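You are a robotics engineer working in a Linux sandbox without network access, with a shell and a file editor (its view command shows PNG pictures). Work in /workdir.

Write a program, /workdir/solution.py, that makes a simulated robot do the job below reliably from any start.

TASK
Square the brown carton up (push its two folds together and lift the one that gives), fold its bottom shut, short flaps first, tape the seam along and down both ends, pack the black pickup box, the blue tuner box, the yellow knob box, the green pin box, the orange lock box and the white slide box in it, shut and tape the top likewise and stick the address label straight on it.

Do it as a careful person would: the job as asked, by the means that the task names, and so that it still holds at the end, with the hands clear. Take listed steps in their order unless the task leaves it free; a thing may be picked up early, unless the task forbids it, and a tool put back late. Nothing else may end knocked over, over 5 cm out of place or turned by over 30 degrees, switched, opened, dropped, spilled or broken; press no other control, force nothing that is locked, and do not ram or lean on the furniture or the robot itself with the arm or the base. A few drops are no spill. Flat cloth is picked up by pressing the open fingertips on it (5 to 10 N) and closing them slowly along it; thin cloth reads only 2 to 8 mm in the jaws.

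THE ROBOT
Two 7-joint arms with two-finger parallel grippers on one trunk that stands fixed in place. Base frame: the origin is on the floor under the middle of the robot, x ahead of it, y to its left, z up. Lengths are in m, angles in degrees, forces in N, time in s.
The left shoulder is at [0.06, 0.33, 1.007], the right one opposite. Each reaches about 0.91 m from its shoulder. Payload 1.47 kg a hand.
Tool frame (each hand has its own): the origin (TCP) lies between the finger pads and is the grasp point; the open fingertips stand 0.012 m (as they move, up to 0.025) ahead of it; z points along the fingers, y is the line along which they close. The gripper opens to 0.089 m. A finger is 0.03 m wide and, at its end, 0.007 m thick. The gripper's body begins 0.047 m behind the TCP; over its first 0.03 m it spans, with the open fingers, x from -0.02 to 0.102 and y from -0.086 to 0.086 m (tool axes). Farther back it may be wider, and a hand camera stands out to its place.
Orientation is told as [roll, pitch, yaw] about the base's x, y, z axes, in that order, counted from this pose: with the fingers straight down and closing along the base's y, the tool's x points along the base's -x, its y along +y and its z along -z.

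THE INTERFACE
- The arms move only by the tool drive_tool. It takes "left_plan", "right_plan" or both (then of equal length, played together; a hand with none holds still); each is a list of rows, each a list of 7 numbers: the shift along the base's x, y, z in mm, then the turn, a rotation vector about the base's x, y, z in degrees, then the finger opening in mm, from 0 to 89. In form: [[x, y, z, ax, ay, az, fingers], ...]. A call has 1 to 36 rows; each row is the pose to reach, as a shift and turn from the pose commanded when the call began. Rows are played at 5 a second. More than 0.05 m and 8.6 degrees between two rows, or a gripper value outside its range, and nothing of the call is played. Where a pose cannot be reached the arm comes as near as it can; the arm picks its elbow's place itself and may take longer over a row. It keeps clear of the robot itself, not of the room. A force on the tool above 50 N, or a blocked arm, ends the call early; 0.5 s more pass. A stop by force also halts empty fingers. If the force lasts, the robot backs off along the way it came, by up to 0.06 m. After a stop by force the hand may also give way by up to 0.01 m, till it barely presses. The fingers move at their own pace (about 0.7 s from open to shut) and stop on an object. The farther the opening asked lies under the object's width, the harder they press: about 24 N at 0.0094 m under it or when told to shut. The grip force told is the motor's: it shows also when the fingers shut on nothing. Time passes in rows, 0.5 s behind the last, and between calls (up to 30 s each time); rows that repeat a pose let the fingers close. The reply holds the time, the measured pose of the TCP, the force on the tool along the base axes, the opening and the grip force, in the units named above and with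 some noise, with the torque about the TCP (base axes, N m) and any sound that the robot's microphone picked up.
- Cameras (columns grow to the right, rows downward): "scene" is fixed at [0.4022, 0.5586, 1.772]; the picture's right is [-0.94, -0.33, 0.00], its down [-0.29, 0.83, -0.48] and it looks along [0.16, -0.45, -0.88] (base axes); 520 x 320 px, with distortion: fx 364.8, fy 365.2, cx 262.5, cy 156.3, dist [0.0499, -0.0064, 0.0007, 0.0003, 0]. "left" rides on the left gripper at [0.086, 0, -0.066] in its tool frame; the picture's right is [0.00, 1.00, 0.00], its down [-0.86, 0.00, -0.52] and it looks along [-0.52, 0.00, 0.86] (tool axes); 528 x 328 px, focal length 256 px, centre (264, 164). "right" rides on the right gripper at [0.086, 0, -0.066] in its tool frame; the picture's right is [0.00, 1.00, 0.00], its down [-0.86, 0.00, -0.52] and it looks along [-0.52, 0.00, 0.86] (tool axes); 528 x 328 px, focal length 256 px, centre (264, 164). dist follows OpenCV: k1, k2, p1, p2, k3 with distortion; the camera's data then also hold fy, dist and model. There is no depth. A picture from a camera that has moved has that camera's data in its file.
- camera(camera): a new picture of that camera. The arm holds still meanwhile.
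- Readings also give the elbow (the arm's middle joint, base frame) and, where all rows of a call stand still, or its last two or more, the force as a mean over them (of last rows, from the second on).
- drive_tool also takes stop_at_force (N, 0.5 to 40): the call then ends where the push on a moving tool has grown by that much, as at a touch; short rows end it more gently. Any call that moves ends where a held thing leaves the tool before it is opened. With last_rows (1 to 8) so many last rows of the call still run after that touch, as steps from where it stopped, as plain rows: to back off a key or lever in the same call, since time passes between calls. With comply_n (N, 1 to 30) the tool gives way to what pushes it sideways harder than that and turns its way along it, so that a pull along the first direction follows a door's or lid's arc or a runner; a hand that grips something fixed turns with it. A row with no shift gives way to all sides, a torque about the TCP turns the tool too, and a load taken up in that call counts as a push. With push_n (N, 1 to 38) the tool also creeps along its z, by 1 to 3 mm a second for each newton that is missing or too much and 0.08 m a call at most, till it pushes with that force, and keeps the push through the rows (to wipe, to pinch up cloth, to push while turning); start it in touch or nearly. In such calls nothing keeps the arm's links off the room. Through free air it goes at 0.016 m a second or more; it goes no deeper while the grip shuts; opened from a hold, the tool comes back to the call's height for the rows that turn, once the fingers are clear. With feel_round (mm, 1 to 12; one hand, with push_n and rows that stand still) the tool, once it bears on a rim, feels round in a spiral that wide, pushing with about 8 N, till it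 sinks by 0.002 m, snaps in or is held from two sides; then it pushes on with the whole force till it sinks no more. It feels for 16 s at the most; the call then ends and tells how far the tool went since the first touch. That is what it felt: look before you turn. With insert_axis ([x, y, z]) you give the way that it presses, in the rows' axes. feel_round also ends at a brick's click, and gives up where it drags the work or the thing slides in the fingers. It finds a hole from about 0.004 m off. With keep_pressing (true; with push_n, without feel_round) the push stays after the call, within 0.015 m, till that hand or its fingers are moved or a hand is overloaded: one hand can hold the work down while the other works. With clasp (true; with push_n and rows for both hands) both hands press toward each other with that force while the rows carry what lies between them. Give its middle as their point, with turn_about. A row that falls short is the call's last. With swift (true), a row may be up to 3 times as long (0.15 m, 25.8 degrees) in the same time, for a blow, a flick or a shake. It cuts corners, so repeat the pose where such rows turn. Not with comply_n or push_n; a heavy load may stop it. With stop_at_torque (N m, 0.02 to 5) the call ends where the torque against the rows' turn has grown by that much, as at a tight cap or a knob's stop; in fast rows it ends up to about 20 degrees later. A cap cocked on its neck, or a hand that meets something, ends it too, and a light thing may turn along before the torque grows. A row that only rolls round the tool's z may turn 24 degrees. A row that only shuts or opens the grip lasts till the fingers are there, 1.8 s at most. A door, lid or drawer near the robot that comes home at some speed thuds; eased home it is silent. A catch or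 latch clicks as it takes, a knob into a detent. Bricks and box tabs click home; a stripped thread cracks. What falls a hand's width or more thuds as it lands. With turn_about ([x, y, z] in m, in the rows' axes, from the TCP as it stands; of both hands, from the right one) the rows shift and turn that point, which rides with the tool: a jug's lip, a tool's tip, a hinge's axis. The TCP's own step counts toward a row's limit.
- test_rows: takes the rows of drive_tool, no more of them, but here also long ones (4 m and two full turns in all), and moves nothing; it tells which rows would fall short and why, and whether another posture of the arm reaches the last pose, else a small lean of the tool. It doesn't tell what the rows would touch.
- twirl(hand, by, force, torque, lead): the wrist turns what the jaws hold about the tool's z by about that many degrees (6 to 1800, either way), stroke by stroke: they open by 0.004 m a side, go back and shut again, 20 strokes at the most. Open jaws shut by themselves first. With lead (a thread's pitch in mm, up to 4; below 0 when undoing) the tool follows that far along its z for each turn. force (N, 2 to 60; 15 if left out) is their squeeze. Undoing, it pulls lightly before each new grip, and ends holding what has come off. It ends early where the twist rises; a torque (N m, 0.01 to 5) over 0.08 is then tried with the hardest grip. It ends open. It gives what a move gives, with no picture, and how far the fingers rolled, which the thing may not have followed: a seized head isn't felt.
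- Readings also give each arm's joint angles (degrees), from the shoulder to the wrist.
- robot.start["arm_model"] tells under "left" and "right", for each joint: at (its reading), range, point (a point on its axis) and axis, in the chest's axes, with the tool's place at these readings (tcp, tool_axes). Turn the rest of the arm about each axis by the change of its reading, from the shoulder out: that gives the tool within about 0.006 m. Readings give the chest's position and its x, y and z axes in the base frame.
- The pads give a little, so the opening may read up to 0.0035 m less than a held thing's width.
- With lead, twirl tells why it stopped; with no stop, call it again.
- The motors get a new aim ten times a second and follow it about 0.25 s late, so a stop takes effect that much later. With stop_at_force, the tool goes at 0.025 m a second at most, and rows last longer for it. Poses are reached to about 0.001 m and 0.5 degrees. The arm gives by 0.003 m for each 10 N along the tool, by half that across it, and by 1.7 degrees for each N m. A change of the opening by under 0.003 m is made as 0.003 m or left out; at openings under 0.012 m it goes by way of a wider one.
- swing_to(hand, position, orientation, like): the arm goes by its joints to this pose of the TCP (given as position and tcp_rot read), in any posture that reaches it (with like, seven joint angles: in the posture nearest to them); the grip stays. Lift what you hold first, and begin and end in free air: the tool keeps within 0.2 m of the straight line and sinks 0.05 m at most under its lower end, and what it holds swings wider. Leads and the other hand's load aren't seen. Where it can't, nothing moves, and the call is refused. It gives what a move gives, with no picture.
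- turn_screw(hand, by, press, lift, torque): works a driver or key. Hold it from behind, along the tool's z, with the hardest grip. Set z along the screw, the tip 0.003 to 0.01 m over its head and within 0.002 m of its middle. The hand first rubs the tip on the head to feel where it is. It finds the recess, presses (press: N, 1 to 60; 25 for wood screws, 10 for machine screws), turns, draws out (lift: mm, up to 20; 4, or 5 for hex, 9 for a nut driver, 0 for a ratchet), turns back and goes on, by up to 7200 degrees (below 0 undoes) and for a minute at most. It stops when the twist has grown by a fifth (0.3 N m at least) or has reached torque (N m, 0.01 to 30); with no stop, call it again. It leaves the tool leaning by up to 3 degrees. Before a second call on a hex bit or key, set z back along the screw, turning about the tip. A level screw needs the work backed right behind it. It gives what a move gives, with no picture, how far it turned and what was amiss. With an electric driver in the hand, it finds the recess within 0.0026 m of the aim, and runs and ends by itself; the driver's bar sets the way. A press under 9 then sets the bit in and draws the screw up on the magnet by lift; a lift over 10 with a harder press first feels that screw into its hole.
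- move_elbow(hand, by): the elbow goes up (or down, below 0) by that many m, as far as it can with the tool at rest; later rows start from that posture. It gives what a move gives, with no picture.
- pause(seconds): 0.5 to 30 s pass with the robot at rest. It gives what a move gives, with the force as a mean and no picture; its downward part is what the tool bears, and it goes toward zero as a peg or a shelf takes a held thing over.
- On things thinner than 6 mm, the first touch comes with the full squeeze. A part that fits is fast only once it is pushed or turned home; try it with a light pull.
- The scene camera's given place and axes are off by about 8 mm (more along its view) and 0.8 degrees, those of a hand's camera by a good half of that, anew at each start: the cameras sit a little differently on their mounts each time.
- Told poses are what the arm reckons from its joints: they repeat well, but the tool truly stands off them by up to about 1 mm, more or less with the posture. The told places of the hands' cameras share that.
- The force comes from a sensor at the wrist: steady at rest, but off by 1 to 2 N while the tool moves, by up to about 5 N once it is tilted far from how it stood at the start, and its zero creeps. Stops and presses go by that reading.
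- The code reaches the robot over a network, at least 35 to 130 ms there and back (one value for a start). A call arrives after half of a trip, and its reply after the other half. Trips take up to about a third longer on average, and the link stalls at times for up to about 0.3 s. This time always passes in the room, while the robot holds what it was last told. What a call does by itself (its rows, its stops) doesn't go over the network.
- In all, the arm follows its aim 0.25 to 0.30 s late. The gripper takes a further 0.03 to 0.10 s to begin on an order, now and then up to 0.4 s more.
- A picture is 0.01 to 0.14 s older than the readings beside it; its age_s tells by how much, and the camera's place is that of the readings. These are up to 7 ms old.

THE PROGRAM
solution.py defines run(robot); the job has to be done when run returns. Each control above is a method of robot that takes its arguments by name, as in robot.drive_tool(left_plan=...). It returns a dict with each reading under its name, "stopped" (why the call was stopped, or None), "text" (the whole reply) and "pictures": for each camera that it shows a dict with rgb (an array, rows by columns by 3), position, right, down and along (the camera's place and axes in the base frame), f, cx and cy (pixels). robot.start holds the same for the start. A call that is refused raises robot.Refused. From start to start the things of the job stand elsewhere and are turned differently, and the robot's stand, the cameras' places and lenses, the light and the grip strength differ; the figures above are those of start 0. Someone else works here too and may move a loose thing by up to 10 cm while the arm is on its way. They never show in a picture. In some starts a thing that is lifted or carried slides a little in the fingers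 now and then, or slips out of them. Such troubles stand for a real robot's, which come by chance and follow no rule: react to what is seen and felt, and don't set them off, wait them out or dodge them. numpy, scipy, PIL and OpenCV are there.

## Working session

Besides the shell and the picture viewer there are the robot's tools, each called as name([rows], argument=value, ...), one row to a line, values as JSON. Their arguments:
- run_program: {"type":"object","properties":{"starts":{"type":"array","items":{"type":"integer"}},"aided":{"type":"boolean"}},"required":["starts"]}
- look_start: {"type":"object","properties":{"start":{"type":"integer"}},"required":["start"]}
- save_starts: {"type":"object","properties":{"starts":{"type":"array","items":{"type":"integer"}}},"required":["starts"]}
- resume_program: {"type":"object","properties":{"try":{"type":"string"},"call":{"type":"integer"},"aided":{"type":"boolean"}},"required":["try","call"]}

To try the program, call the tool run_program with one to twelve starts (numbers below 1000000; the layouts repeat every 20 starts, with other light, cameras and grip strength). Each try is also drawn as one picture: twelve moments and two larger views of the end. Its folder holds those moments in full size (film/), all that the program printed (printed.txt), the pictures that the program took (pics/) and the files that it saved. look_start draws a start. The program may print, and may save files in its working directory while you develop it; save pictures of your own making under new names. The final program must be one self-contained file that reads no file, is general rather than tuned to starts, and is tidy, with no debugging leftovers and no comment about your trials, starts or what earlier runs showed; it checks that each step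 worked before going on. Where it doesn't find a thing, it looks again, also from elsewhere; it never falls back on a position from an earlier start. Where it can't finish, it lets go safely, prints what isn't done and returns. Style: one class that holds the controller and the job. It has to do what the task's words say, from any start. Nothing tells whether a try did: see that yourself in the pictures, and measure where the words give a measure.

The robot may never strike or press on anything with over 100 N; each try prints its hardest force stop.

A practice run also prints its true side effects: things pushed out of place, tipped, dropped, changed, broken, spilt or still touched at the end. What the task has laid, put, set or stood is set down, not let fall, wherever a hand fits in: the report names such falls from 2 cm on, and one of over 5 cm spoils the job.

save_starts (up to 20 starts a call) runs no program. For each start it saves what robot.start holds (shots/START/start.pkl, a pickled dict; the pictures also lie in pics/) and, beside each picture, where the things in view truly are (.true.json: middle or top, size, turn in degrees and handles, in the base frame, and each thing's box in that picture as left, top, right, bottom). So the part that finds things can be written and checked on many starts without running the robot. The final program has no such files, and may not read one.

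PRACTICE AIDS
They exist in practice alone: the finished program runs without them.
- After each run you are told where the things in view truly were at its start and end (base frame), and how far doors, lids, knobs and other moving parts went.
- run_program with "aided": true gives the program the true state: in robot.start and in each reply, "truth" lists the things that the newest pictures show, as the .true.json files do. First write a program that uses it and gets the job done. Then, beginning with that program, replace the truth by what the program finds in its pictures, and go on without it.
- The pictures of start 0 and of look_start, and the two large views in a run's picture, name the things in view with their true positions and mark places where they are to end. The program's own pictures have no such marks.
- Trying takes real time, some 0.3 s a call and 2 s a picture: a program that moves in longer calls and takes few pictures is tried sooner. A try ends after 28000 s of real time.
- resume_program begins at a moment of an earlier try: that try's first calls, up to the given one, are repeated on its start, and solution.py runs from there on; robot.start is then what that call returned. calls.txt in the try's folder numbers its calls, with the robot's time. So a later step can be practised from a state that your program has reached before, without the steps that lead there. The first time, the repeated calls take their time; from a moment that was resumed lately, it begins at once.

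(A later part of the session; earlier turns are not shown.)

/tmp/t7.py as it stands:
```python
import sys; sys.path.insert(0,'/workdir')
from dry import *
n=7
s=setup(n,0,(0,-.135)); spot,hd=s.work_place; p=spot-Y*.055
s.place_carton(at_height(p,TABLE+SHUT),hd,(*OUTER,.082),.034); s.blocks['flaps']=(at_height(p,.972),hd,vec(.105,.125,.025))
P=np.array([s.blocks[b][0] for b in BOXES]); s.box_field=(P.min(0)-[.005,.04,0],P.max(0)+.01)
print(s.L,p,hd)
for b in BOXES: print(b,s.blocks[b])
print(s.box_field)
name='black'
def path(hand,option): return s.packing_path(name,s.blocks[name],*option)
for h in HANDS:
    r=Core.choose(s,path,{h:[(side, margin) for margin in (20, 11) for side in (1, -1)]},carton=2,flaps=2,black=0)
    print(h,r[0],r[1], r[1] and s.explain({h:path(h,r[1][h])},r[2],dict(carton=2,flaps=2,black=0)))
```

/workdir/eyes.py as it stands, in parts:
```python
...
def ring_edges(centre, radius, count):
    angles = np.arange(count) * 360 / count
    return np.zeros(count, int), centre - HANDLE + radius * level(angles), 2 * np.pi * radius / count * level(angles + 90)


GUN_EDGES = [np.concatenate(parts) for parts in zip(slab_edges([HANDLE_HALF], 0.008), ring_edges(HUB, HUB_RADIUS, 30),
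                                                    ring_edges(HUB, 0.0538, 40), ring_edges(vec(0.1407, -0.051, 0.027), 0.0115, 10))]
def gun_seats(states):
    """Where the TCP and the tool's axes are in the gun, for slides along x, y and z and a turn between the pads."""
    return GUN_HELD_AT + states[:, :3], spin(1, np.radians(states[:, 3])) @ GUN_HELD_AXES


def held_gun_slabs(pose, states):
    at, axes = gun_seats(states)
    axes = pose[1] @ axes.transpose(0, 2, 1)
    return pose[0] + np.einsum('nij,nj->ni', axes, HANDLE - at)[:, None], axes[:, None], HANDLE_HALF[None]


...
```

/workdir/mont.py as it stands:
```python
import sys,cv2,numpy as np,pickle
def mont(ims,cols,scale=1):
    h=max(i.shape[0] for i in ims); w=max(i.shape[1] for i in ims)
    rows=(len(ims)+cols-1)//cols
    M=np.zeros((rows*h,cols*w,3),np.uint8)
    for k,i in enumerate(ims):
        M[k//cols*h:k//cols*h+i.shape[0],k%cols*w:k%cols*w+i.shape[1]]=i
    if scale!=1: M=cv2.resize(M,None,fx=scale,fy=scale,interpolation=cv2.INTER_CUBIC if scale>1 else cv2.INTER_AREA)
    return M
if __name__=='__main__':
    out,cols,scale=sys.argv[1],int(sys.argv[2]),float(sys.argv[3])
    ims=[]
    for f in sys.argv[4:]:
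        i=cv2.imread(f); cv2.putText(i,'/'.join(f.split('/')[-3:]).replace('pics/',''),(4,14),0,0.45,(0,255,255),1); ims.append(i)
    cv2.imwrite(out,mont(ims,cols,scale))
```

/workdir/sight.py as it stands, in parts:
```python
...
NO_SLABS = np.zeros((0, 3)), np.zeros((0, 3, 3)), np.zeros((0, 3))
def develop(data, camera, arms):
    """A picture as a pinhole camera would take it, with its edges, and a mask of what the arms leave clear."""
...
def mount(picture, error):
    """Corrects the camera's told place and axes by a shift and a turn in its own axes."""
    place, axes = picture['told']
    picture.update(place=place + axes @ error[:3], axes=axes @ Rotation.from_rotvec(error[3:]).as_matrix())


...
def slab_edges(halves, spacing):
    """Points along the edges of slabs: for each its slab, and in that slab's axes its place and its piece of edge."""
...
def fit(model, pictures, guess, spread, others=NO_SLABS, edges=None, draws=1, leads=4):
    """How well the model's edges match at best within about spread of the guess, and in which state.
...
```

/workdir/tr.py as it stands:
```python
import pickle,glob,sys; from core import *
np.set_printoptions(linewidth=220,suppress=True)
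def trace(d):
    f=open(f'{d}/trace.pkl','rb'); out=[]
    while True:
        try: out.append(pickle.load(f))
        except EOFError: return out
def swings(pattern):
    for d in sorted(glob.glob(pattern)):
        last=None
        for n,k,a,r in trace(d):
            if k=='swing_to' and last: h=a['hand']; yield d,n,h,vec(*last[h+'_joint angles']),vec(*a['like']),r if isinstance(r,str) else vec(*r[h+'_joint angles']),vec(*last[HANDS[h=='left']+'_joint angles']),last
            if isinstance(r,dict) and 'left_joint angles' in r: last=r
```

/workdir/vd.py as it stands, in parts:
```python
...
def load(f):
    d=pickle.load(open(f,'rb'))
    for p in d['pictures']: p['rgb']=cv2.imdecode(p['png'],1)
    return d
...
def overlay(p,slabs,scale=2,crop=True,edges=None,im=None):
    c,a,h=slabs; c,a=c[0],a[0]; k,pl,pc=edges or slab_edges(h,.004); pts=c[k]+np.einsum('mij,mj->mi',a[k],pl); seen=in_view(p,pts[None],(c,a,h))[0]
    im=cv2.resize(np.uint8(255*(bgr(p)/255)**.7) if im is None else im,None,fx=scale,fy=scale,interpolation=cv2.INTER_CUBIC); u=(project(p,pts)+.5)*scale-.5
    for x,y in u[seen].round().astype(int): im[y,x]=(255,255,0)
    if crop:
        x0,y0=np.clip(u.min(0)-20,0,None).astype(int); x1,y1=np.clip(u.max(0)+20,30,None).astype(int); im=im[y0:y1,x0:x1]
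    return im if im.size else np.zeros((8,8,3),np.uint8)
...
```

```bash
cd /workdir; cat shadow.py; cat full_shadow.py; cat mkres.py; cat lg.sh; cat vd.py; cat t7.py
```

```text
"""Dev harness: runs the job on its own vision, logs it against the truth (if aided) and dumps the pictures."""
import sys,pickle,time,traceback,builtins; sys.path.insert(0,'/workdir')
from job import *
from dev import Dev,BOXNAMES
import eyes
np.set_printoptions(linewidth=200,suppress=True)
class Tap:
    def __init__(s,robot): s.r=robot; s.start=robot.start; s.Refused=robot.Refused; s.n=0; s.raw=[]; s.trace=open('trace.pkl','wb')
    def __getattr__(s,k):
        def f(**a):
            s.n+=1
            try: r=getattr(s.r,k)(**a)
            except s.Refused as e: pickle.dump((s.n,k,a,str(e)),s.trace); raise
            pickle.dump((s.n,k,a,{q:v for q,v in r.items() if q not in('pictures','truth')}),s.trace); s.trace.flush()
            if k=='camera': s.raw.append(r)
            return r
        return f
class Shadow(Dev,Job):
    quiet=False; dump=0; known={}
    def insist(s,what,step):
        names=[w for w,_ in s.steps()]; s.k=names.index(what,getattr(s,'k',-1)+1) if what in names else 99
        s.say('STEP',s.k,what); pickle.dump((s.robot.n,{k:v for k,v in s.__dict__.items() if k not in('robot','reply','lastP','lastpics','infos')}),open(f'snap{s.k:02}.pkl','wb'))
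        if s.k<99 and s.k>=getattr(s,'last_step',99): raise KeyboardInterrupt
        ok=Job.insist(s,what,step)
        if not ok: s.gave_up=what
        return ok
    def recover(s): s.mishaps=getattr(s,'mishaps',0)+1; s.say('RECOVER'); Job.recover(s)
    def refind_gun(s):
        r=Job.refind_gun(s); return s.report('regun',s.lastpics,r,s.true(s.lastpics,'red tape gun'),360)
    def carton_is_there(s):
        ok=Job.carton_is_there(s); P=s.lastpics; t,res=s.true_carton(P,s.state); s.keep('there',P,true=t)
        s.say('BAD'*(not ok),f'd{s.dump} there',ok,np.round(s.scores,2),'' if t is None else f'true off {((t-s.state)[:8]*[1000,1000,1,1,1,1,1,1]).round().astype(int)}'); return ok
    def say(s,*a): print(f"#{s.robot.n} t={s.reply['clock']:.0f}",*a,flush=True)
    def pictures(s,*cams):
        arms=np.vstack([s.body(h)[0] for h in HANDS]); s.robot.raw=[]; P=Job.pictures(s,*cams)
        for p,r in zip(P,s.robot.raw):
            d=r['pictures'][p['camera']]; p['truth']={t['name']:t for t in r.get('truth',[])}
            p['raw']=dict({k:v for k,v in d.items() if k!='rgb'},camera=p['camera'],arms=arms,truth=p['truth'],png=cv2.imencode('.png',d['rgb'])[1])
        s.lastpics=P; return P
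    def truth_of(s,P):
        T={}
        for p in P: T.update(p['truth'])
        s.known={**s.known,**T}; return T
    def keep(s,kind,P,**info):
        if getattr(s,'lastP',None) is not P: s.dump+=1; s.lastP=P; s.infos=[]
        s.infos.append(dict(kind=kind,blocks=dict(s.blocks),panels=getattr(s,'panels',None),state=getattr(s,'state',None),**info))
        pickle.dump(dict(clock=s.reply['clock'],infos=s.infos,cameras=s.cameras,pictures=[p['raw'] for p in P]),open(f'look{s.dump:03}.pkl','wb'))
    def report(s,what,P,r,t,period,**info):
        s.keep(what.split()[0],P,true=t,found=r,**info)
        err='NONE' if r is None else '' if t is None else f"err {(1000*(r[0]-t[0])).round(1)} {wrap(r[1]-t[1],period):.1f}"
        bad=r is None or (t is not None and (np.linalg.norm(r[0]-t[0])>.005 or abs(wrap(r[1]-t[1],period))>4))
        s.say('BAD'*int(bad),f'd{s.dump}',what,np.round(s.scores,2),err,'' if r is None else f'at {r[0][:2].round(3)} {r[1]:.0f}'); return r
    def true(s,P,name,turned=0):
        t=s.truth_of(P).get(name)
        if t and t.get('tilt',0)>4: s.say('TILTED',name,t['tilt'])
        return t and (vec(*t['centre']),t['yaw']+turned)
    def find_label(s,P,*a): return s.report('label',P,Job.find_label(s,P,*a),s.true(P,'address label',90),180,args=a)
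    def find_gun(s,P,*a): return s.report('gun',P,Job.find_gun(s,P,*a),s.true(P,'red tape gun'),360,args=a)
    def find_box(s,n,P,*a): return s.report('box '+n,P,Job.find_box(s,n,P,*a),s.true(P,BOXNAMES[n]),180,name=n,args=a)
    def box_is_at(s,n,P,block,slack):
        ok=Job.box_is_at(s,n,P,block,slack); s.report(f'is_at {n} {ok}'+' BAD'*(not ok),P,block,s.true(P,BOXNAMES[n]),180,name=n,args=(block,slack)); return ok
    def find_gun_seat(s):
        r=Job.find_gun_seat(s); P=s.lastpics; t=s.truth_of(P).get('red tape gun'); p,R,_=s.measured('right'); s.keep('seat',P,true=t,pose=s.measured('right'))
        if r is not None: at,ax=gun_seats(r[None])
        s.say('BAD'*(r is None),f'd{s.dump} seat',np.round(s.scores,2),r is not None and (r*[1000,1000,1000,1]).round(1),'w',s.width('right'),t and r is not None and f"err {(1000*(-ax[0].T@at[0]-R.T@(vec(*t['centre'])-p))).round(1)}"); return r
    def true_carton(s,P,st):
        T=s.truth_of(P); swap=st[9]; end='top' if swap else 'bottom'; other='bottom' if swap else 'top'
        W=['left','right','back','front'] if swap else ['left','right','front','back']
        names=[f'brown carton {w} wall'.replace(' front wall','') for w in W]+[f'brown carton {w} {e} flap' for e in (end,other) for w in W]
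        seen=[k for k,n in enumerate(names) if n in T]; st=st.copy()
        if len(seen)<2: return None,0
        for k in range(4):
            if names[4+k] in T: st[4+k]=T[names[4+k]]['now']
        for w,f in (('left',1),('right',1),('back',-1)):
            if f'brown carton {w} wall' in T:
                a=T[f'brown carton {w} wall']['now']; a=a if f>0 else 180-a; st[3]=180-a if swap else a
        r=least_squares(lambda v:(carton_slabs(vec(*v,*st[3:])[None])[0][0][seen]-[T[names[k]]['centre'] for k in seen]).ravel(),st[:3],x_scale=[.01,.01,1]); st[:3]=r.x
        return st,1000*abs(r.fun).max()
    def find_carton(s,P,guesses,reach):
        r=Job.find_carton(s,P,guesses,reach); t,res=s.true_carton(P,guesses[-1] if r is None else r); k=vec(1000,1000,1,1,1,1,1,1,1,1)
        s.keep('carton',P,true=t,found=r,args=(guesses,reach))
        bad=r is None or res>8 or (t is not None and (abs(r-t)*k>[4,4,2,4,12,12,12,12,1,1]).any())
        s.say('BAD'*int(bad),f'd{s.dump} carton',np.round(s.scores,2),'NONE' if r is None else (r*k).round().astype(int),'' if t is None else f"err {((r-t)*k)[:8].round().astype(int) if r is not None else (t*k).round()}",f'resid {res:.0f}'*int(res>4)); return r
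def main(robot,cls=Shadow,job=lambda s:s.run()):
    out=sys.stdout; sys.stdout=open('log.txt','w',buffering=1); s=cls(Tap(robot)); t=time.time()
    try: job(s); end='gave up at '+s.gave_up if hasattr(s,'gave_up') else 'finished'
    except KeyboardInterrupt: end='paused'
    except Exception as e: traceback.print_exc(file=sys.stdout); end=f'FAILED {e!r}'
    s.say(end); sys.stdout=out; print(end,f"mishaps {getattr(s,'mishaps',0)} call {s.robot.n} t={s.reply['clock']:.0f} real {time.time()-t:.0f} cpu {time.process_time():.0f}")

def resume(robot,snap,last=99,cls=Shadow):
    def job(s):
        n,d=pickle.load(open(snap,'rb')); k=d['k']; [d.pop(x,0) for x in ('last_step','gave_up','mishaps')]; s.__dict__.update(d); s.k=k-1; s.robot.n+=n; s.last_step=last; s.run(k)
    main(robot,cls,job)
import sys; sys.path.insert(0,'/workdir')
import shadow
def run(robot): shadow.main(robot)
"""python mkres.py RUNDIR STEP [LAST]: writes a solution.py that resumes at that step; prints the call."""
import sys,pickle,glob; sys.path.insert(0,'/workdir')
d=glob.glob(f'/workdir/runs/{sys.argv[1]}*')[0]; f=f'{d}/snap{int(sys.argv[2]):02}.pkl'
open('/workdir/solution.py','w').write(f"import sys; sys.path.insert(0,'/workdir')\nimport shadow\ndef run(robot): shadow.resume(robot,{f!r},{(sys.argv[3:]+[99])[0]})\n")
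print(d[9:],'call',pickle.load(open(f,'rb'))[0])
#!/bin/bash
# lg.sh RUNGLOB : the trouble lines of the logs
for d in runs/$1*; do echo "== ${d#runs/}"; grep -a 'BAD\|Could not\|refused\|lacks\|stop:\|TILTED\|!!\|NOT \|FAILED\|Error\|posture asked\|text:' $d/log.txt | grep -av 'stops so far[^,]*, the hardest at [0-9]* N.\]' | grep -av "text: \['heard: snap'\]" | cut -c1-${W:-190} | head -${N:-9}; done
import pickle,glob,cv2,numpy as np
from mont import mont
def load(f):
    d=pickle.load(open(f,'rb'))
    for p in d['pictures']: p['rgb']=cv2.imdecode(p['png'],1)
    return d
def bgr(p): return np.ascontiguousarray(p['rgb'][:,:,::-1])
import os,sight
from sight import *
def cal(run):
    f=f'{run}/cal.pkl'
    if not os.path.exists(f): 
        P=[develop(p,p['camera'],p['arms']) for p in load(f'{run}/look001.pkl')['pictures']]
        for p in P: p['wood']=wood_colour([q for q in P if q['camera']==p['camera']])
        E=mount_errors(P)
        pickle.dump({c:(E[c],wood_colour([p for p in P if p['camera']==c])) for c in E},open(f,'wb'))
    return pickle.load(open(f,'rb'))
def look(f):
    d=load(f); E=cal(os.path.dirname(f)); P=[develop(p,p['camera'],p['arms']) for p in d['pictures']]
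    for p,q in zip(P,d['pictures']): mount(p,E[p['camera']][0]); p['wood']=E[p['camera']][1]; p['truth']=q.get('truth')
    return P,d['infos']
def overlay(p,slabs,scale=2,crop=True,edges=None,im=None):
    c,a,h=slabs; c,a=c[0],a[0]; k,pl,pc=edges or slab_edges(h,.004); pts=c[k]+np.einsum('mij,mj->mi',a[k],pl); seen=in_view(p,pts[None],(c,a,h))[0]
    im=cv2.resize(np.uint8(255*(bgr(p)/255)**.7) if im is None else im,None,fx=scale,fy=scale,interpolation=cv2.INTER_CUBIC); u=(project(p,pts)+.5)*scale-.5
    for x,y in u[seen].round().astype(int): im[y,x]=(255,255,0)
    if crop:
        x0,y0=np.clip(u.min(0)-20,0,None).astype(int); x1,y1=np.clip(u.max(0)+20,30,None).astype(int); im=im[y0:y1,x0:x1]
    return im if im.size else np.zeros((8,8,3),np.uint8)
def dump(f):
    """Pictures and infos of a shadow dump, and an Eyes in the state it had."""
    from job import Job
    d=load(f); s=Job.__new__(Job); s.cameras=d['cameras']
    P=s.corrected([develop(p,p['camera'],p['arms']) for p in d['pictures']])
    for p,q in zip(P,d['pictures']): p['truth']=q['truth']
    return P,d['infos'],s
def restore(s,i):
    s.blocks=dict(i['blocks']); s.panels=i['panels']; s.state=i['state']; s.fallen=set(); return s
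def crop(p,point,r=.06,size=120,mask=None):
    u=project(p,point); k=p['f']*r/np.linalg.norm(point-p['place']); M=np.float32([[size/2/k,0,size/2-u[0]*size/2/k],[0,size/2/k,size/2-u[1]*size/2/k]])
    im=bgr(p).copy()
    if mask is not None: im[mask>0]=(255,0,255)
    im[~p['clear']]//=2
    return cv2.warpAffine(im,M,(size,size),flags=cv2.INTER_CUBIC)
from tr import *
T=trace(sys.argv[1]); a,b=int(sys.argv[2]),int(sys.argv[3]); k0=T[0][0]
for n,k,A,r in T:
    if a<=n<=b and k!='camera' and not isinstance(r,str):
        hs=[h for h in HANDS if h+'_plan' in A or A.get('hand')==h or h in sys.argv[4:]] or HANDS
        print(n,k[:2],r['clock'],*[f"{h[0]} {np.round(A[h+'_plan'][-1][:3]).astype(int) if h+'_plan' in A else ''} p{np.round(1000*vec(*r[h+'_position'])).astype(int)} r{np.round(r[h+'_tcp_rot']).astype(int)} F{vec(*r[h+'_ft_force'])} w{1000*r[h+'_grip_width']:.1f}/{r[h+'_grip_force']:.0f}" for h in hs],*[l[:60] for l in r['text'].split('\n') if l.startswith(('heard','stopped'))])
```

```bash
cd /workdir; ls runs | tail -12; cat t12.py; python t12.py 2>&1 | head -60; for s in 47 51 53; do echo == $s; grep -a -n 'stop:\|Could not' runs/090_start$s/log.txt | head -5; done
```

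```text
089_start26
089_start28
089_start31
089_start33
090_start34
090_start40
090_start41
090_start44
090_start47
090_start49
090_start51
090_start53
from tr import *
for d in sorted(glob.glob('runs/09*')+glob.glob('runs/089*')):
    held={}; ev=[]; tot=0; last=0
    for n,k,A,r in trace(d):
        if isinstance(r,str) or 'left_grip_width' not in r: continue
        for h in HANDS:
            w,f=1000*r[h+'_grip_width'],r[h+'_grip_force']
            if h+'_plan' in A:
                g=A[h+'_plan'][-1][6]
                if h in held and g>held[h][0]: del held[h]
                elif h not in held and f>10 and w>g+.2: held[h]=[w,r['clock']]
            if h in held:
                if abs(w-held[h][0])>.6 or 'left the tool' in (r['stopped'] or '') and h in r['stopped'] or 'thud' in r['text']:
                    ev.append(f"#{n} {h[0]} {held[h][0]:.1f}->{w:.1f} f{f:.0f} after {r['clock']-held[h][1]:.0f}s"+' stop'*bool(r['stopped'])+' thud'*('thud' in r['text'])); held[h][0]=w
                    if w<.1: del held[h]
    print(d[5:],ev)
089_start21 []
089_start24 []
089_start26 []
089_start28 ['#246 r 21.9->22.5 f29 after 28s', '#248 r 22.5->21.9 f28 after 32s']
089_start31 []
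089_start33 []
090_start34 ['#1004 r 22.1->22.7 f26 after 98s', '#1007 r 22.7->28.2 f26 after 102s', '#1012 r 28.2->22.4 f26 after 107s']
090_start40 ['#175 l 3.6->4.3 f18 after 26s', '#176 l 4.3->3.6 f18 after 28s']
090_start41 []
090_start44 []
090_start47 ['#755 r 21.8->0.0 f22 after 118s stop thud']
090_start49 ['#147 l 3.5->4.1 f25 after 21s', '#149 l 4.1->3.5 f25 after 30s', '#826 r 21.9->24.3 f28 after 90s', '#838 r 24.3->21.9 f28 after 104s']
090_start51 ['#146 l 3.5->4.1 f25 after 25s', '#147 l 4.1->3.5 f25 after 28s', '#244 r 22.0->0.0 f23 after 27s stop thud']
090_start53 ['#248 r 22.0->0.0 f20 after 26s stop thud']
== 47
148:Could not put the tape gun back: a swing ended early (stopped (right hand): the held thing left the tool; the commanded pose is now the measured one)
== 51
56:Could not tape the bottom from one end: a swing ended early (stopped (right hand): the held thing left the tool; the commanded pose is now the measured one)
70:Could not tape the bottom from one end: the tape gun is nowhere to be seen
84:Could not tape the bottom from one end: the tape gun is nowhere to be seen
98:Could not tape the bottom from one end: the tape gun is nowhere to be seen
== 53
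22:   stop: stopped in row 3 (right hand): the held thing left the tool; the commanded pose is now the measured one {} [0.0, 68.8]
56:   stop: stopped in row 5 (right hand): the held thing left the tool; the commanded pose is now the measured one {'right': 11.0} [38.4, 0.0]
58:Could not tape the bottom from one end: a thing slipped out of the fingers
72:Could not tape the bottom from one end: the tape gun is nowhere to be seen
86:Could not tape the bottom from one end: the tape gun is nowhere to be seen
```

```bash
cd /workdir; cat tr.py t13.py t11.py; ls runs/090_start51 | head -30; ls runs/090_start51/film; du -sh runs; df -h /workdir | tail -1
```

```text
import pickle,glob,sys; from core import *
np.set_printoptions(linewidth=220,suppress=True)
def trace(d):
    f=open(f'{d}/trace.pkl','rb'); out=[]
    while True:
        try: out.append(pickle.load(f))
        except EOFError: return out
def swings(pattern):
    for d in sorted(glob.glob(pattern)):
        last=None
        for n,k,a,r in trace(d):
            if k=='swing_to' and last: h=a['hand']; yield d,n,h,vec(*last[h+'_joint angles']),vec(*a['like']),r if isinstance(r,str) else vec(*r[h+'_joint angles']),vec(*last[HANDS[h=='left']+'_joint angles']),last
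            if isinstance(r,dict) and 'left_joint angles' in r: last=r
from vd import *
from eyes import *
np.set_printoptions(linewidth=200,suppress=True)
import sys
for run in sorted(glob.glob(sys.argv[1])):
    out=[]
    for f in sorted(glob.glob(run+'/look*.pkl')):
        d=pickle.load(open(f,'rb')); i=d['infos'][-1]
        if i['kind']=='seat' and i['true']:
            p,R,_=i['pose']; c=R.T@(vec(*i['true']['centre'])-p); nom=-GUN_HELD_AXES.T@GUN_HELD_AT
            out.append(f"{int(f[-7:-4])}:{(1000*GUN_HELD_AXES@(c-nom)).round().astype(int)}t{i['true'].get('tilt')}")
    print(run[-2:],*out)
import sys
from vd import *
from eyes import *
ims=[]
for f in sys.argv[1:]:
    P,I,s=dump(f'runs/090_start{f[:2]}/look{int(f[3:]):03}.pkl'); i=I[-1]
    ims.append(overlay(P[0],held_gun_slabs(i['pose'],np.zeros((1,4))),1,False,GUN_EDGES))
cv2.imwrite('v/a.png',np.vstack([np.hstack(ims[k:k+2]) for k in range(0,len(ims),2)]))
calls.txt
film
film.png
log.txt
look001.pkl
look002.pkl
look003.pkl
look004.pkl
look005.pkl
look006.pkl
look007.pkl
look008.pkl
look009.pkl
look010.pkl
look011.pkl
look012.pkl
look013.pkl
look014.pkl
look015.pkl
look016.pkl
look017.pkl
look018.pkl
look019.pkl
look020.pkl
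look021.pkl
look022.pkl
look023.pkl
look024.pkl
look025.pkl
look026.pkl
00_0s.png
01_46s.png
02_97s.png
03_147s.png
04_190s.png
05_284s.png
06_341s.png
07_449s.png
08_482s.png
09_555s.png
10_584s.png
11_668s.png
1.8G	runs
/dev/vda        252G  3.2G   78G   4% /
```

```bash
cd /workdir; python t7.py runs/090_start51 228 246 right; echo; python t7.py runs/090_start53 232 250 right; echo;  python t7.py runs/090_start47 748 757 right; echo; python t13.py 'runs/090*'; python t13.py 'runs/089*'
```

```text
228 sw 359.8 l  p[ 522 -224 1120] r[  0  40 120] F[0.1 0.1 0.2] w0.0/23 r  p[ 629 -638 1029] r[  0  42 176] F[ 0.2  2.  -3.9] w22.0/28
229 sw 361.2 r  p[ 597 -639 1124] r[  0  45 175] F[-0.1  2.2 -4. ] w22.0/27
230 sw 362.4 r  p[ 585 -615 1150] r[  0  42 176] F[ 0.   1.8 -3.4] w22.0/27
231 sw 364.1 r  p[ 615 -573 1134] r[-13  35 154] F[-0.2  1.7 -4.1] w22.0/28
232 sw 365.8 r  p[ 630 -525 1169] r[-21  32 134] F[ 0.   1.4 -3.9] w22.0/28
233 sw 367.2 r  p[ 624 -476 1242] r[-34  27 113] F[-0.4  1.8 -3.9] w22.0/28
234 sw 368.6 r  p[ 597 -448 1320] r[-48  12  96] F[ 0.2  2.2 -4.1] w22.0/28
235 sw 370.2 r  p[ 576 -454 1357] r[-52 -13  84] F[ 0.1  2.4 -3.7] w22.0/28
236 sw 371.7 r  p[ 597 -475 1324] r[-38 -38  67] F[ 0.1  2.6 -3.5] w22.0/28
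237 sw 373.4 r  p[ 655 -461 1214] r[  0 -45  30] F[ 0.5  2.7 -3.4] w22.0/28
238 dr 374.8 l [0 1 0] p[ 521 -224 1119] r[  0  40 120] F[-0.3 -0.2  0.1] w60.3/0 r [0 0 1] p[ 656 -461 1215] r[  1 -45  30] F[ 0.7  2.6 -3.7] w22.0/28
242 pa 377.0 r  p[ 656 -461 1215] r[  1 -45  30] F[ 0.8  2.8 -3.6] w22.0/28
243 dr 379.1 l [-10  17  93] p[ 512 -207 1211] r[  0  40 121] F[-0.2 -0.1  0. ] w60.3/0 r  p[ 656 -461 1215] r[  1 -45  30] F[ 0.8  2.5 -3.7] w22.0/28
244 sw 380.5 r  p[ 670 -517 1174] r[-28 -37  61] F[0.7 2.8 0.8] w0.0/23 heard: thud stopped (right hand): the held thing left the tool; the comm
245 pa 382.1 r  p[ 670 -518 1173] r[-28 -37  61] F[0.5 2.5 0.5] w0.0/22
246 sw 383.5 l  p[ 479 -212 1188] r[ 12  38 149] F[-0.4 -0.1 -0.1] w60.3/0 r  p[ 670 -518 1173] r[-28 -37  61] F[0.3 2.5 0.5] w0.0/23

232 sw 347.6 l  p[ 436 -163 1132] r[  9  31 143] F[ 0.1 -0.1  1.3] w0.0/20 r  p[ 518 -587 1030] r[   0   42 -159] F[ 0.1 -0.1 -4.7] w22.0/25
233 sw 349.1 l  p[ 461 -178 1119] r[  0  30 114] F[-0.1 -0.3  1.2] w0.0/20 r  p[ 518 -587 1030] r[   0   42 -159] F[-0.3  0.  -4.1] w22.0/26
234 sw 350.6 r  p[ 525 -576 1076] r[-24  37 163] F[-0.2 -0.3 -4.3] w22.0/25
235 sw 352.0 r  p[ 531 -556 1117] r[-39  22 133] F[-0.7 -0.1 -4.9] w22.0/25
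236 sw 353.4 r  p[ 540 -530 1151] r[-45   2 110] F[-0.4 -0.2 -4.3] w22.0/25
237 sw 354.8 r  p[ 548 -499 1179] r[-42 -19  89] F[-0.4 -0.1 -4.6] w22.0/25
238 sw 356.2 r  p[ 558 -463 1200] r[-28 -37  63] F[-0.4  0.  -4.4] w22.0/25
239 sw 357.6 r  p[ 568 -424 1214] r[  0 -45  24] F[-0.3 -0.3 -4.5] w22.0/25
240 dr 358.9 l [-1  0  0] p[ 460 -178 1119] r[  0  30 114] F[ 0.  -0.1  0.8] w60.0/0 r [0 0 0] p[ 567 -424 1213] r[  0 -45  24] F[-0.3 -0.2 -4.1] w22.0/24
244 dr 360.9 l [  0   0 -30] p[ 460 -178 1089] r[  0  30 114] F[ 0.3 -0.2  1.2] w60.0/0 r  p[ 567 -424 1213] r[  0 -45  24] F[-0.3 -0.1 -4.3] w22.0/24
245 dr 363.4 l [ -1   1 -49] p[ 460 -177 1047] r[  0  31 113] F[ 0.2 -0.8 10.2] w38.4/0 r  p[ 567 -424 1213] r[  0 -45  24] F[-0.4  0.  -4.3] w22.0/25
246 dr 364.4 l [ 0  0 -1] p[ 460 -177 1046] r[  0  31 113] F[ 0.  -0.5 10.3] w38.4/0 r  p[ 567 -424 1213] r[  0 -45  24] F[-0.3  0.  -4.3] w22.0/25
247 dr 365.4 l [ 0  0 -2] p[ 460 -177 1043] r[  0  31 113] F[-0.2 -0.1 10.6] w38.4/0 r  p[ 567 -424 1213] r[  0 -45  24] F[-0.5  0.  -4.5] w22.0/25
248 dr 367.6 r [ -5  18 -61] p[ 563 -409 1165] r[  0 -43  24] F[ 0.  -0.1 -0.2] w0.0/20 heard: thud, thud stopped in row 5 (right hand): the held thing left the tool;
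249 pa 369.2 r  p[ 563 -409 1165] r[  0 -43  24] F[-0.1  0.  -0.1] w0.0/19
250 dr 371.2 l [-6 14 96] p[ 454 -163 1138] r[  0  31 113] F[ 0.3 -0.2  0.7] w41.2/0 r  p[ 563 -409 1165] r[  0 -43  24] F[-0.3  0.1 -0.3] w0.0/19

748 dr 1197.2 r [  0   0 111] p[ 352   34 1125] r[-68 -21  59] F[-3.5 -1.8 -3.9] w21.8/28 heard: snap
749 sw 1199.1 r  p[ 322   -4 1245] r[-68 -21  59] F[-3.6 -1.6 -4. ] w21.8/28
750 sw 1200.6 r  p[ 415 -215 1210] r[-31 -38 -16] F[-0.6 -0.7 -4.5] w21.8/28
751 sw 1202.2 r  p[ 385 -391 1191] r[  0 -24 -94] F[ 1.7  0.2 -4.2] w21.8/28
752 sw 1203.7 r  p[ 300 -500 1199] r[   0   -1 -160] F[ 0.7  0.  -4.2] w21.8/28
753 sw 1205.9 r  p[ 400 -462 1160] r[   0   24 -159] F[-1.4 -1.2 -3.5] w21.8/28
754 sw 1207.4 r  p[ 444 -508 1122] r[   0   44 -176] F[-2.8 -1.7 -3.4] w21.8/27
755 sw 1208.7 r  p[ 486 -526 1032] r[  -1   46 -176] F[-2.4 -2.3 -1.7] w0.0/22 heard: thud stopped (right hand): the held thing left the tool; the comm
756 pa 1210.3 r  p[ 486 -526 1034] r[  -1   46 -176] F[-3.1 -1.7  0.8] w0.0/23
757 dr 1212.4 l [12 16 93] p[ 507 -143 1115] r[  30  -28 -178] F[ 0.6 -0.4  0.1] w0.0/23 r  p[ 486 -525 1034] r[  -1   46 -176] F[-3.1 -1.8  0.6] w0.0/23

34 20:[ 2  0 -1]t5 22:[ 1 -1 -3]t90 27:[ 1  0 -2]t4 29:[ 1 -1 -2]t91 34:[ 1 -1 -3]t5 36:[ 1 -1 -3]t93 41:[ 1 -1 -2]t4 43:[ 1  0 -3]t88 45:[ 1 -1 -2]t89 82:[ 1 -1 -2]t4 84:[ 2 -1 -3]t89 86:[ 2 -1 -2]t90
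40 17:[ 0 -1 -2]t4 19:[ 4 -1 -7]t92 21:[  8  -1 -11]t92 61:[ 0 -1 -2]t5 63:[ 0 -1 -3]t90 65:[ 1  0 -2]t90
41
44
47 16:[ 1 -1 -3]t5 18:[ 2  0 -3]t92 20:[ 2 -1 -3]t91 54:[ 2  0 -2]t4 56:[ 1  0 -2]t88 58:[ 2 -1 -2]t90
49 15:[ 0  0 -3]t4 17:[ 1  0 -3]t91 22:[ 0  0 -2]t4 24:[ 1 -1 -3]t90 26:[ 1 -1 -3]t90 69:[ 1 -1  0]t4 71:[0 0 0]t91 73:[11 -1 -3]t90 76:[10  0 -2]t91
51 15:[ 0 -1 -2]t4 17:[ 5 -1 -9]t95
53 15:[ 1 -1 -1]t4 17:[1 0 0]t91
21 15:[ 1 -1 -1]t4 17:[ 1  0 -2]t90 19:[ 0  0 -1]t91
24
26 15:[ 0 -1 -1]t4 17:[ 1  0 -2]t90 19:[ 1 -1  0]t90 22:[ 1 -1  0]t88
28 15:[ 1  0 -2]t4 17:[ 2 -2 -2]t93 19:[ 1 -1 -1]t90
31 15:[ 0 -1 -2]t4 17:[ 0 -2 -1]t92 20:[ 1  0 -1]t91 22:[-1 -1  0]t89
33 15:[ 0 -2 -3]t4 17:[ 0  0 -3]t89 19:[ 1 -1 -3]t90
```

View /workdir/runs/090_start49/film.png

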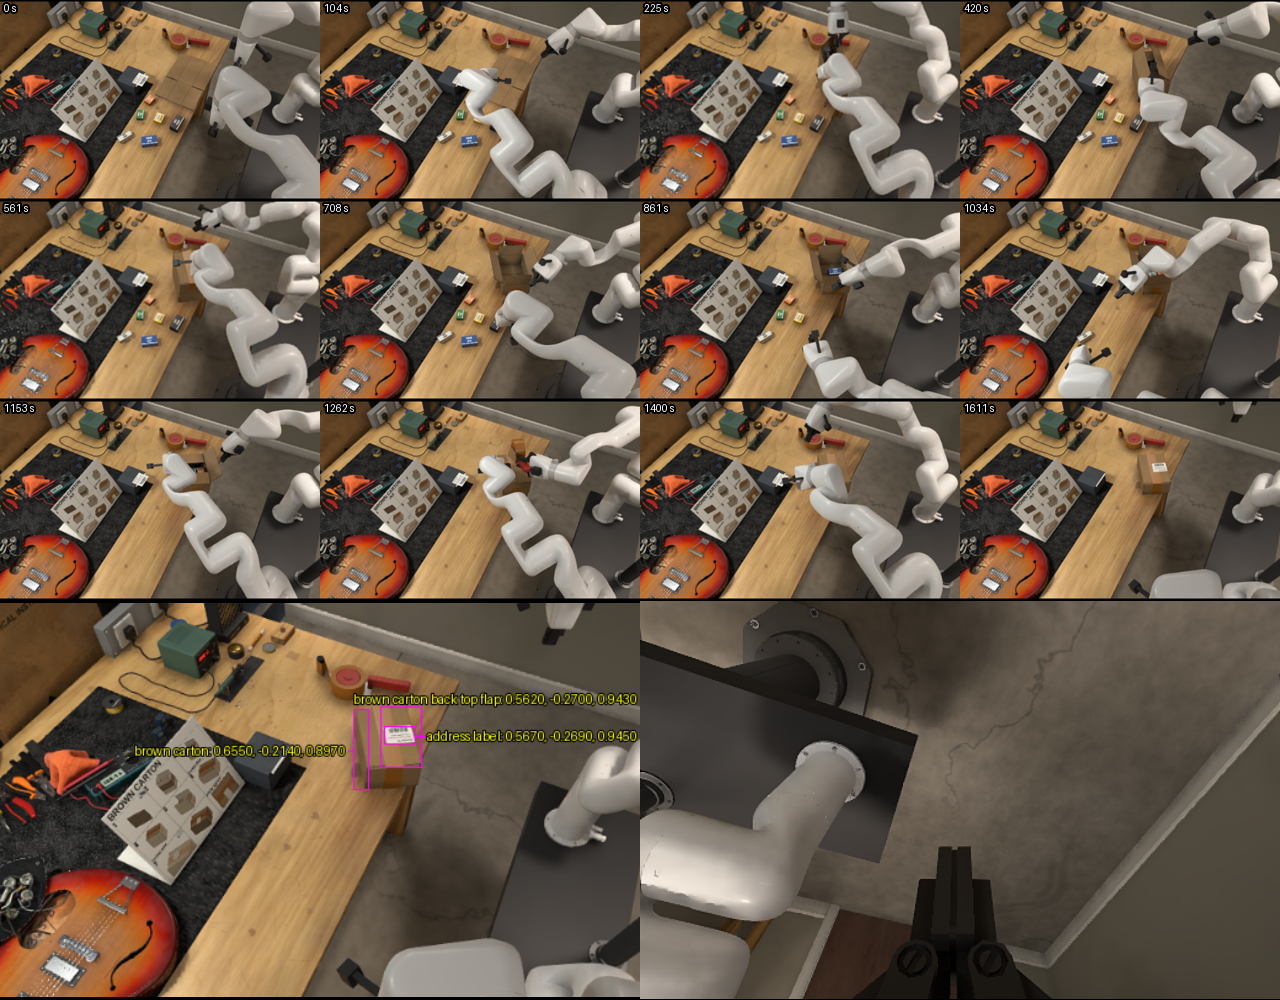

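```bash
cd /workdir; grep -a ' seat ' runs/090_start34/log.txt runs/090_start49/log.txt | cut -c1-150; python t11.py 34_20 34_22 34_29 34_36 49_17 49_73
```

```text
runs/090_start34/log.txt:#298 t=451  d20 seat [0.71] [-2.4 -0.2  6.1  0.4] w 22.1 err [-2.6 -0.2  3.6]
runs/090_start34/log.txt:#310 t=464  d22 seat [0.44] [-10.9   0.2   7.7   8.8] w 22.1 err [10.2 -0.5  3.7]
runs/090_start34/log.txt:#349 t=518  d27 seat [0.73] [-2.  -0.5  6.7  0.6] w 22.1 err [-2.2 -0.6  3.1]
runs/090_start34/log.txt:#361 t=532  d29 seat [0.44] [-10.6   0.1   7.6  11.7] w 22.1 err [12.3 -0.5  1.5]
runs/090_start34/log.txt:#399 t=583  d34 seat [0.56] [-1.3 -0.2 10.7  2.7] w 22.1 err [-3.3 -0.9  4.1]
runs/090_start34/log.txt:#411 t=597  d36 seat [0.41] [-10.3   0.    8.1  12.8] w 22.1 err [12.4 -1.3  0.1]
runs/090_start34/log.txt:#451 t=650  d41 seat [0.72] [-1.7 -0.3  1.3 -2.5] w 22.1 err [-0.3 -1.1  1.8]
runs/090_start34/log.txt:#463 t=664  d43 seat [0.69] [-1.3  0.2  3.9 -1.5] w 22.1 err [-1.8 -0.3  2. ]
runs/090_start34/log.txt:#503 t=721  d45 seat [0.51] [ 3.1  0.2 10.8  3.7] w 22.1 err [-6.3 -0.7  1.4]
runs/090_start34/log.txt:#937 t=1426  d82 seat [0.7] [-1.6 -0.5  5.1 -0.6] w 22.1 err [-2.5 -1.3  2.9]
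runs/090_start34/log.txt:#951 t=1443  d84 seat [0.69] [-2.9  0.3  8.2  0.7] w 22.1 err [-2.2 -0.2  3.9]
runs/090_start34/log.txt:#991 t=1500  d86 seat [0.45] [ 1.6  2.5 12.   5.3] w 22.1 err [-6.   1.3  1.2]
runs/090_start49/log.txt:#230 t=364  d15 seat [0.7] [-1.4 -1.4  7.4  0.6] w 21.9 err [-1.7 -1.5  4.2]
runs/090_start49/log.txt:#242 t=377  d17 seat [0.24] [13.9 -0.2  0.3 -8.5] w 21.9 err [-12.6  -0.5  -8.6]
runs/090_start49/log.txt:#289 t=440  d22 seat [0.74] [-1.8 -1.   6.4 -0.1] w 21.9 err [-2. -1.  4.]
runs/090_start49/log.txt:#301 t=453  d24 seat [0.66] [-1.8 -0.4  8.2 -0.2] w 21.9 err [-3.9 -1.   4.3]
runs/090_start49/log.txt:#340 t=505  d26 seat [0.55] [ 0.   2.1  0.2 -3. ] w 21.9 err [-0.8  1.2 -0. ]
runs/090_start49/log.txt:#763 t=1196  d69 seat [0.74] [-2.7 -1.2  5.9  1.4] w 21.9 err [-2.  -1.8  4.6]
runs/090_start49/log.txt:#776 t=1211  d71 seat [0.62] [-1.7 -0.7  6.   0.3] w 21.9 err [-3.1 -1.   4.8]
runs/090_start49/log.txt:#813 t=1262  d73 seat [0.23] [ 5.3  0.  -8.6  1.3] w 21.9 err [ -2.4  -0.8 -20.2]
runs/090_start49/log.txt:#861 t=1325  d76 seat [0.62] [-8.4  1.4  8.2  1.7] w 21.9 err [-4.4  1.   1.8]
```

View /workdir/v/a.png

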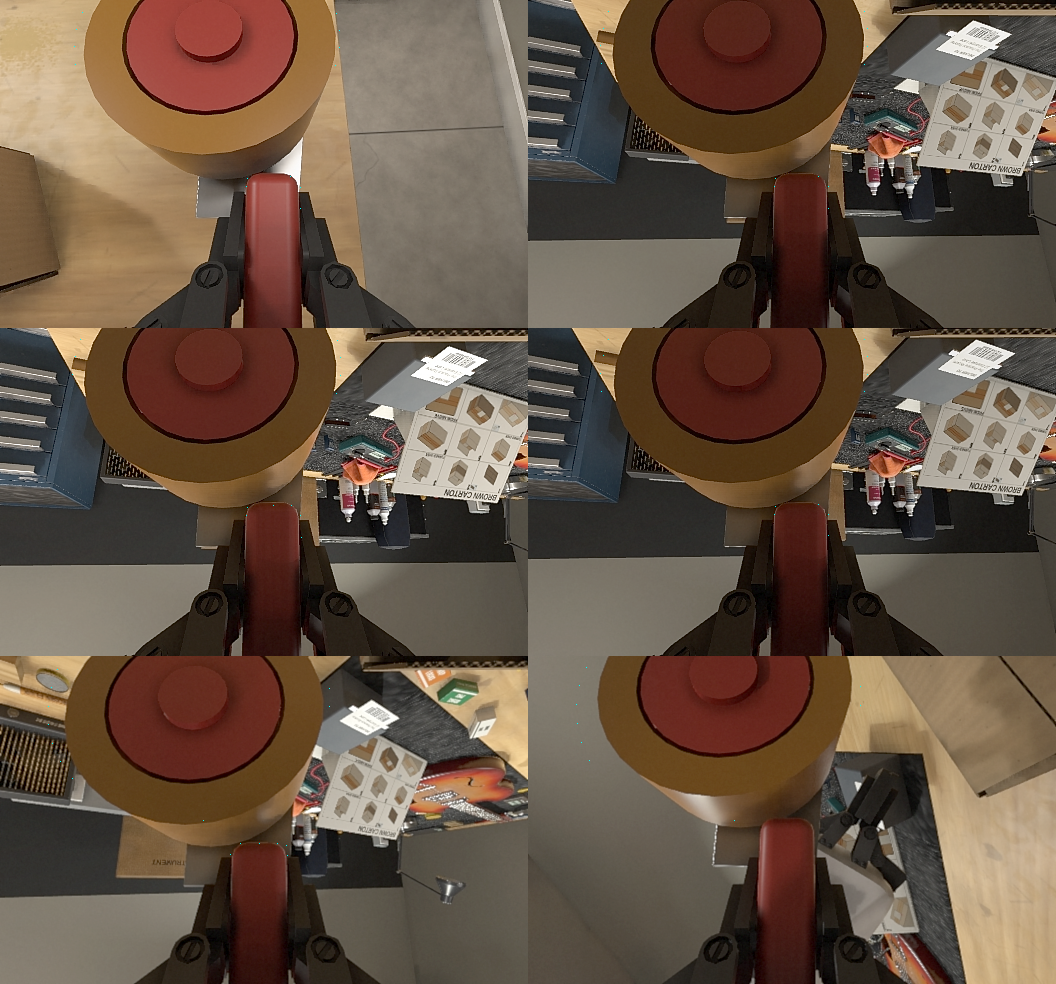

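```bash
cd /workdir; cat > t14.py <<'EOF'
import sys
from vd import *
from eyes import *
np.set_printoptions(linewidth=200,suppress=True)
def seats(pattern):
    for run in sorted(glob.glob(pattern)):
        for f in sorted(glob.glob(run+'/look*.pkl')):
            d=load(f); i=d['infos'][-1]
            if i['kind']=='seat' and i['true']:
                q=d['pictures'][0]; a=q['arms']; a=np.vstack([a[:-13],a[-6:]])
                p=develop(q,'right',a); mount(p,d['cameras']['right'][0]); p['wood']=d['cameras']['right'][1]
                yield run[-2:]+'_'+f[-7:-4],p,i
if __name__=='__main__':
    ims=[]
    for name,p,i in seats(sys.argv[1]):
        m,r=fit(functools.partial(held_gun_slabs,i['pose']),[p],np.zeros(4),vec(0.02,0.002,0.014,10),NO_SLABS,GUN_EDGES)
        pp,R,_=i['pose']; at,ax=gun_seats(r[None])
        print(name,round(m,2),(r*[1000,1000,1000,1]).round(1),'err',(1000*(-ax[0].T@at[0]-R.T@(vec(*i['true']['centre'])-pp))).round(1),'tilt',i['true'].get('tilt'))
        ims.append(overlay(p,held_gun_slabs(i['pose'],r[None]),2,False,GUN_EDGES)[:520,100:800])
    cv2.imwrite('v/a.png',np.vstack([np.hstack(ims[k:k+2]) for k in (0,2)]))
EOF
python t14.py 'runs/090_start[34][49]'
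```

```text
34_020 0.85 [-2.  -0.1  5.  -0.3] err [-2.6 -0.1  2.9] tilt 5
34_022 0.76 [-2.   0.2  4.9 -1.2] err [-2.1 -0.5  2.8] tilt 90
34_027 0.85 [-1.9 -0.4  4.6 -0.6] err [-1.7 -0.5  2.4] tilt 4
34_029 0.75 [-1.3 -0.1  3.7 -1.6] err [-1.8 -0.8  2.2] tilt 91
34_034 0.85 [-2.2 -0.6  6.1 -0.4] err [-1.7 -1.3  3.3] tilt 5
34_036 0.72 [-2.4 -0.1  8.2  0.4] err [-3.  -1.5  4.2] tilt 93
34_041 0.87 [-1.2 -0.5  4.5 -0.5] err [-1.6 -1.3  2.4] tilt 4
34_043 0.77 [-1.7  0.2  6.8  0.2] err [-2.4 -0.3  3.2] tilt 88
34_045 0.8 [-3.  -0.6  7.   0.8] err [-1.4 -1.4  4.6] tilt 89
34_082 0.86 [-1.9 -0.4  4.7 -0.8] err [-2.  -1.1  3. ] tilt 4
34_084 0.82 [-2.6  0.4  6.5 -0.3] err [-1.9 -0.1  3. ] tilt 89
34_086 0.82 [-3.6 -0.1  6.4 -0.3] err [-2.5 -1.3  4.1] tilt 90
49_015 0.84 [-1.5 -1.6  8.2  1.1] err [-1.9 -1.6  4.6] tilt 4
49_017 0.78 [-2.  -0.8 10.2  0.6] err [-3.9 -1.   5.5] tilt 91
49_022 0.86 [-1.9 -1.4  7.   0.1] err [-2.2 -1.4  4.4] tilt 4
49_024 0.79 [-2.1 -0.4  8.  -0.3] err [-3.6 -0.9  4.5] tilt 90
49_026 0.83 [-2.5 -1.1  8.  -0.5] err [-2.9 -2.   5.5] tilt 90
49_069 0.86 [-2.9 -1.5  6.7  1.8] err [-2.2 -2.1  5. ] tilt 4
49_071 0.77 [-2.3 -0.8  7.7  1.4] err [-3.1 -1.1  5.7] tilt 91
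49_073 0.81 [-12.1  -0.9   8.8  -0.2] err [-3.6 -1.6  5.5] tilt 90
49_076 0.83 [-12.4  -1.4   8.   -0.1] err [-3.  -1.7  5.8] tilt 91
```

View /workdir/v/a.png

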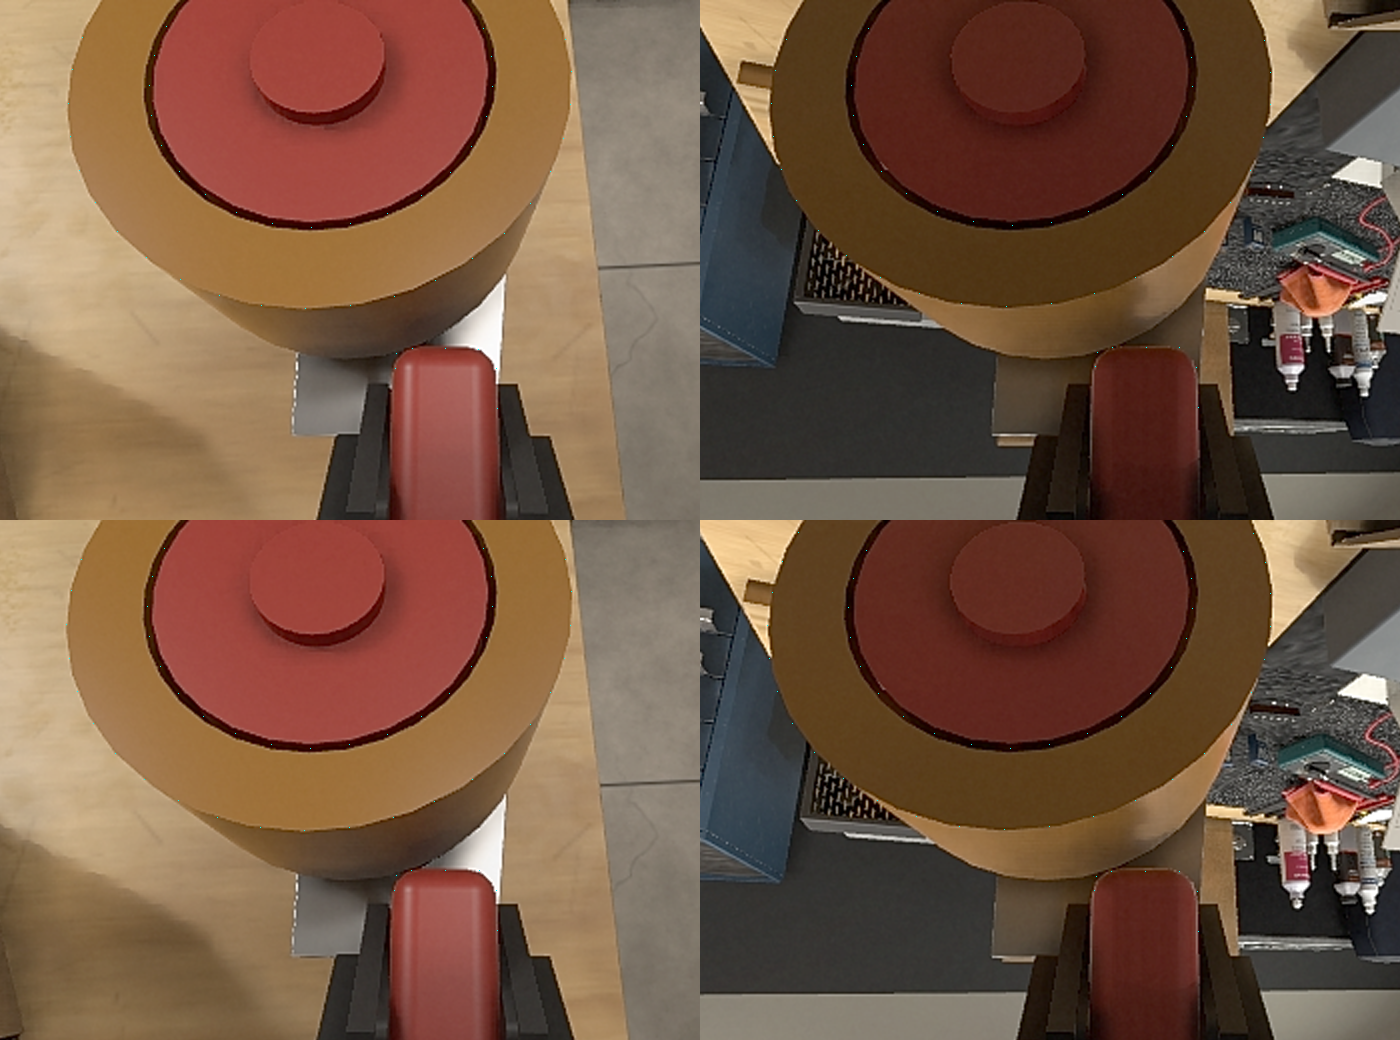

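```bash
cd /workdir; cat > t15.py <<'EOF'
from t14 import *
S=list(seats('runs/090*'))+list(seats('runs/089*'))
S=S[::2]
def edges(r1,r2,z,dx=0):
    H=vec(HUB[0]+dx,HUB[1],z)
    return [np.concatenate(parts) for parts in zip(slab_edges([HANDLE_HALF], 0.008), ring_edges(H, r1, 30),ring_edges(H, r2, 40), ring_edges(vec(0.1407, -0.051, 0.027), 0.0115, 10))]
for r1,r2,z in ((.037,.0538,.026),(.0375,.0545,.026),(.038,.055,.026),(.038,.055,.024),(.0377,.055,.026),(.0385,.056,.026)):
    E=edges(r1,r2,z); out=[]
    for name,p,i in S:
        m,r=fit(functools.partial(held_gun_slabs,i['pose']),[p],np.zeros(4),vec(0.02,0.002,0.014,10),NO_SLABS,E)
        pp,R,_=i['pose']; at,ax=gun_seats(r[None])
        out.append([m,*(1000*(-ax[0].T@at[0]-R.T@(vec(*i['true']['centre'])-pp))),r[3]])
    out=np.array(out); print(r1,r2,z,out.mean(0).round(2),out.std(0).round(2),abs(out).max(0).round(1),out[:,0].min().round(2))
EOF
time python t15.py
```

```text
0.037 0.0538 0.026 [ 0.79 -2.01 -1.18  2.65 -0.08] [0.06 0.94 0.71 1.94 2.02] [0.9 3.8 2.3 5.8 6.2] 0.67
0.0375 0.0545 0.026 [ 0.78 -2.16 -1.53  3.98 -0.33] [0.06 0.93 0.67 1.7  1.8 ] [0.8 4.2 2.5 7.1 5.8] 0.66
0.038 0.055 0.026 [ 0.78 -2.15 -1.73  4.93 -0.36] [0.05 0.99 0.66 1.75 2.  ] [0.8 4.3 2.9 8.  6.4] 0.66
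0.038 0.055 0.024 [ 0.76 -0.71 -1.71  3.38 -0.64] [0.05 0.93 0.7  2.   1.78] [0.8 2.8 2.9 7.1 6.5] 0.65
0.0377 0.055 0.026 [ 0.74 -2.18 -1.64  4.86 -0.62] [0.06 1.05 0.68 1.92 2.18] [0.8 4.3 2.5 8.  7.7] 0.63
0.0385 0.056 0.026 [ 0.72 -2.27 -2.11  6.76 -0.81] [0.05 1.02 0.68 1.98 1.66] [ 0.8  4.4  3.4 10.5  6.9] 0.6
real	0m17.082s
user	0m16.300s
sys	0m0.358s
```

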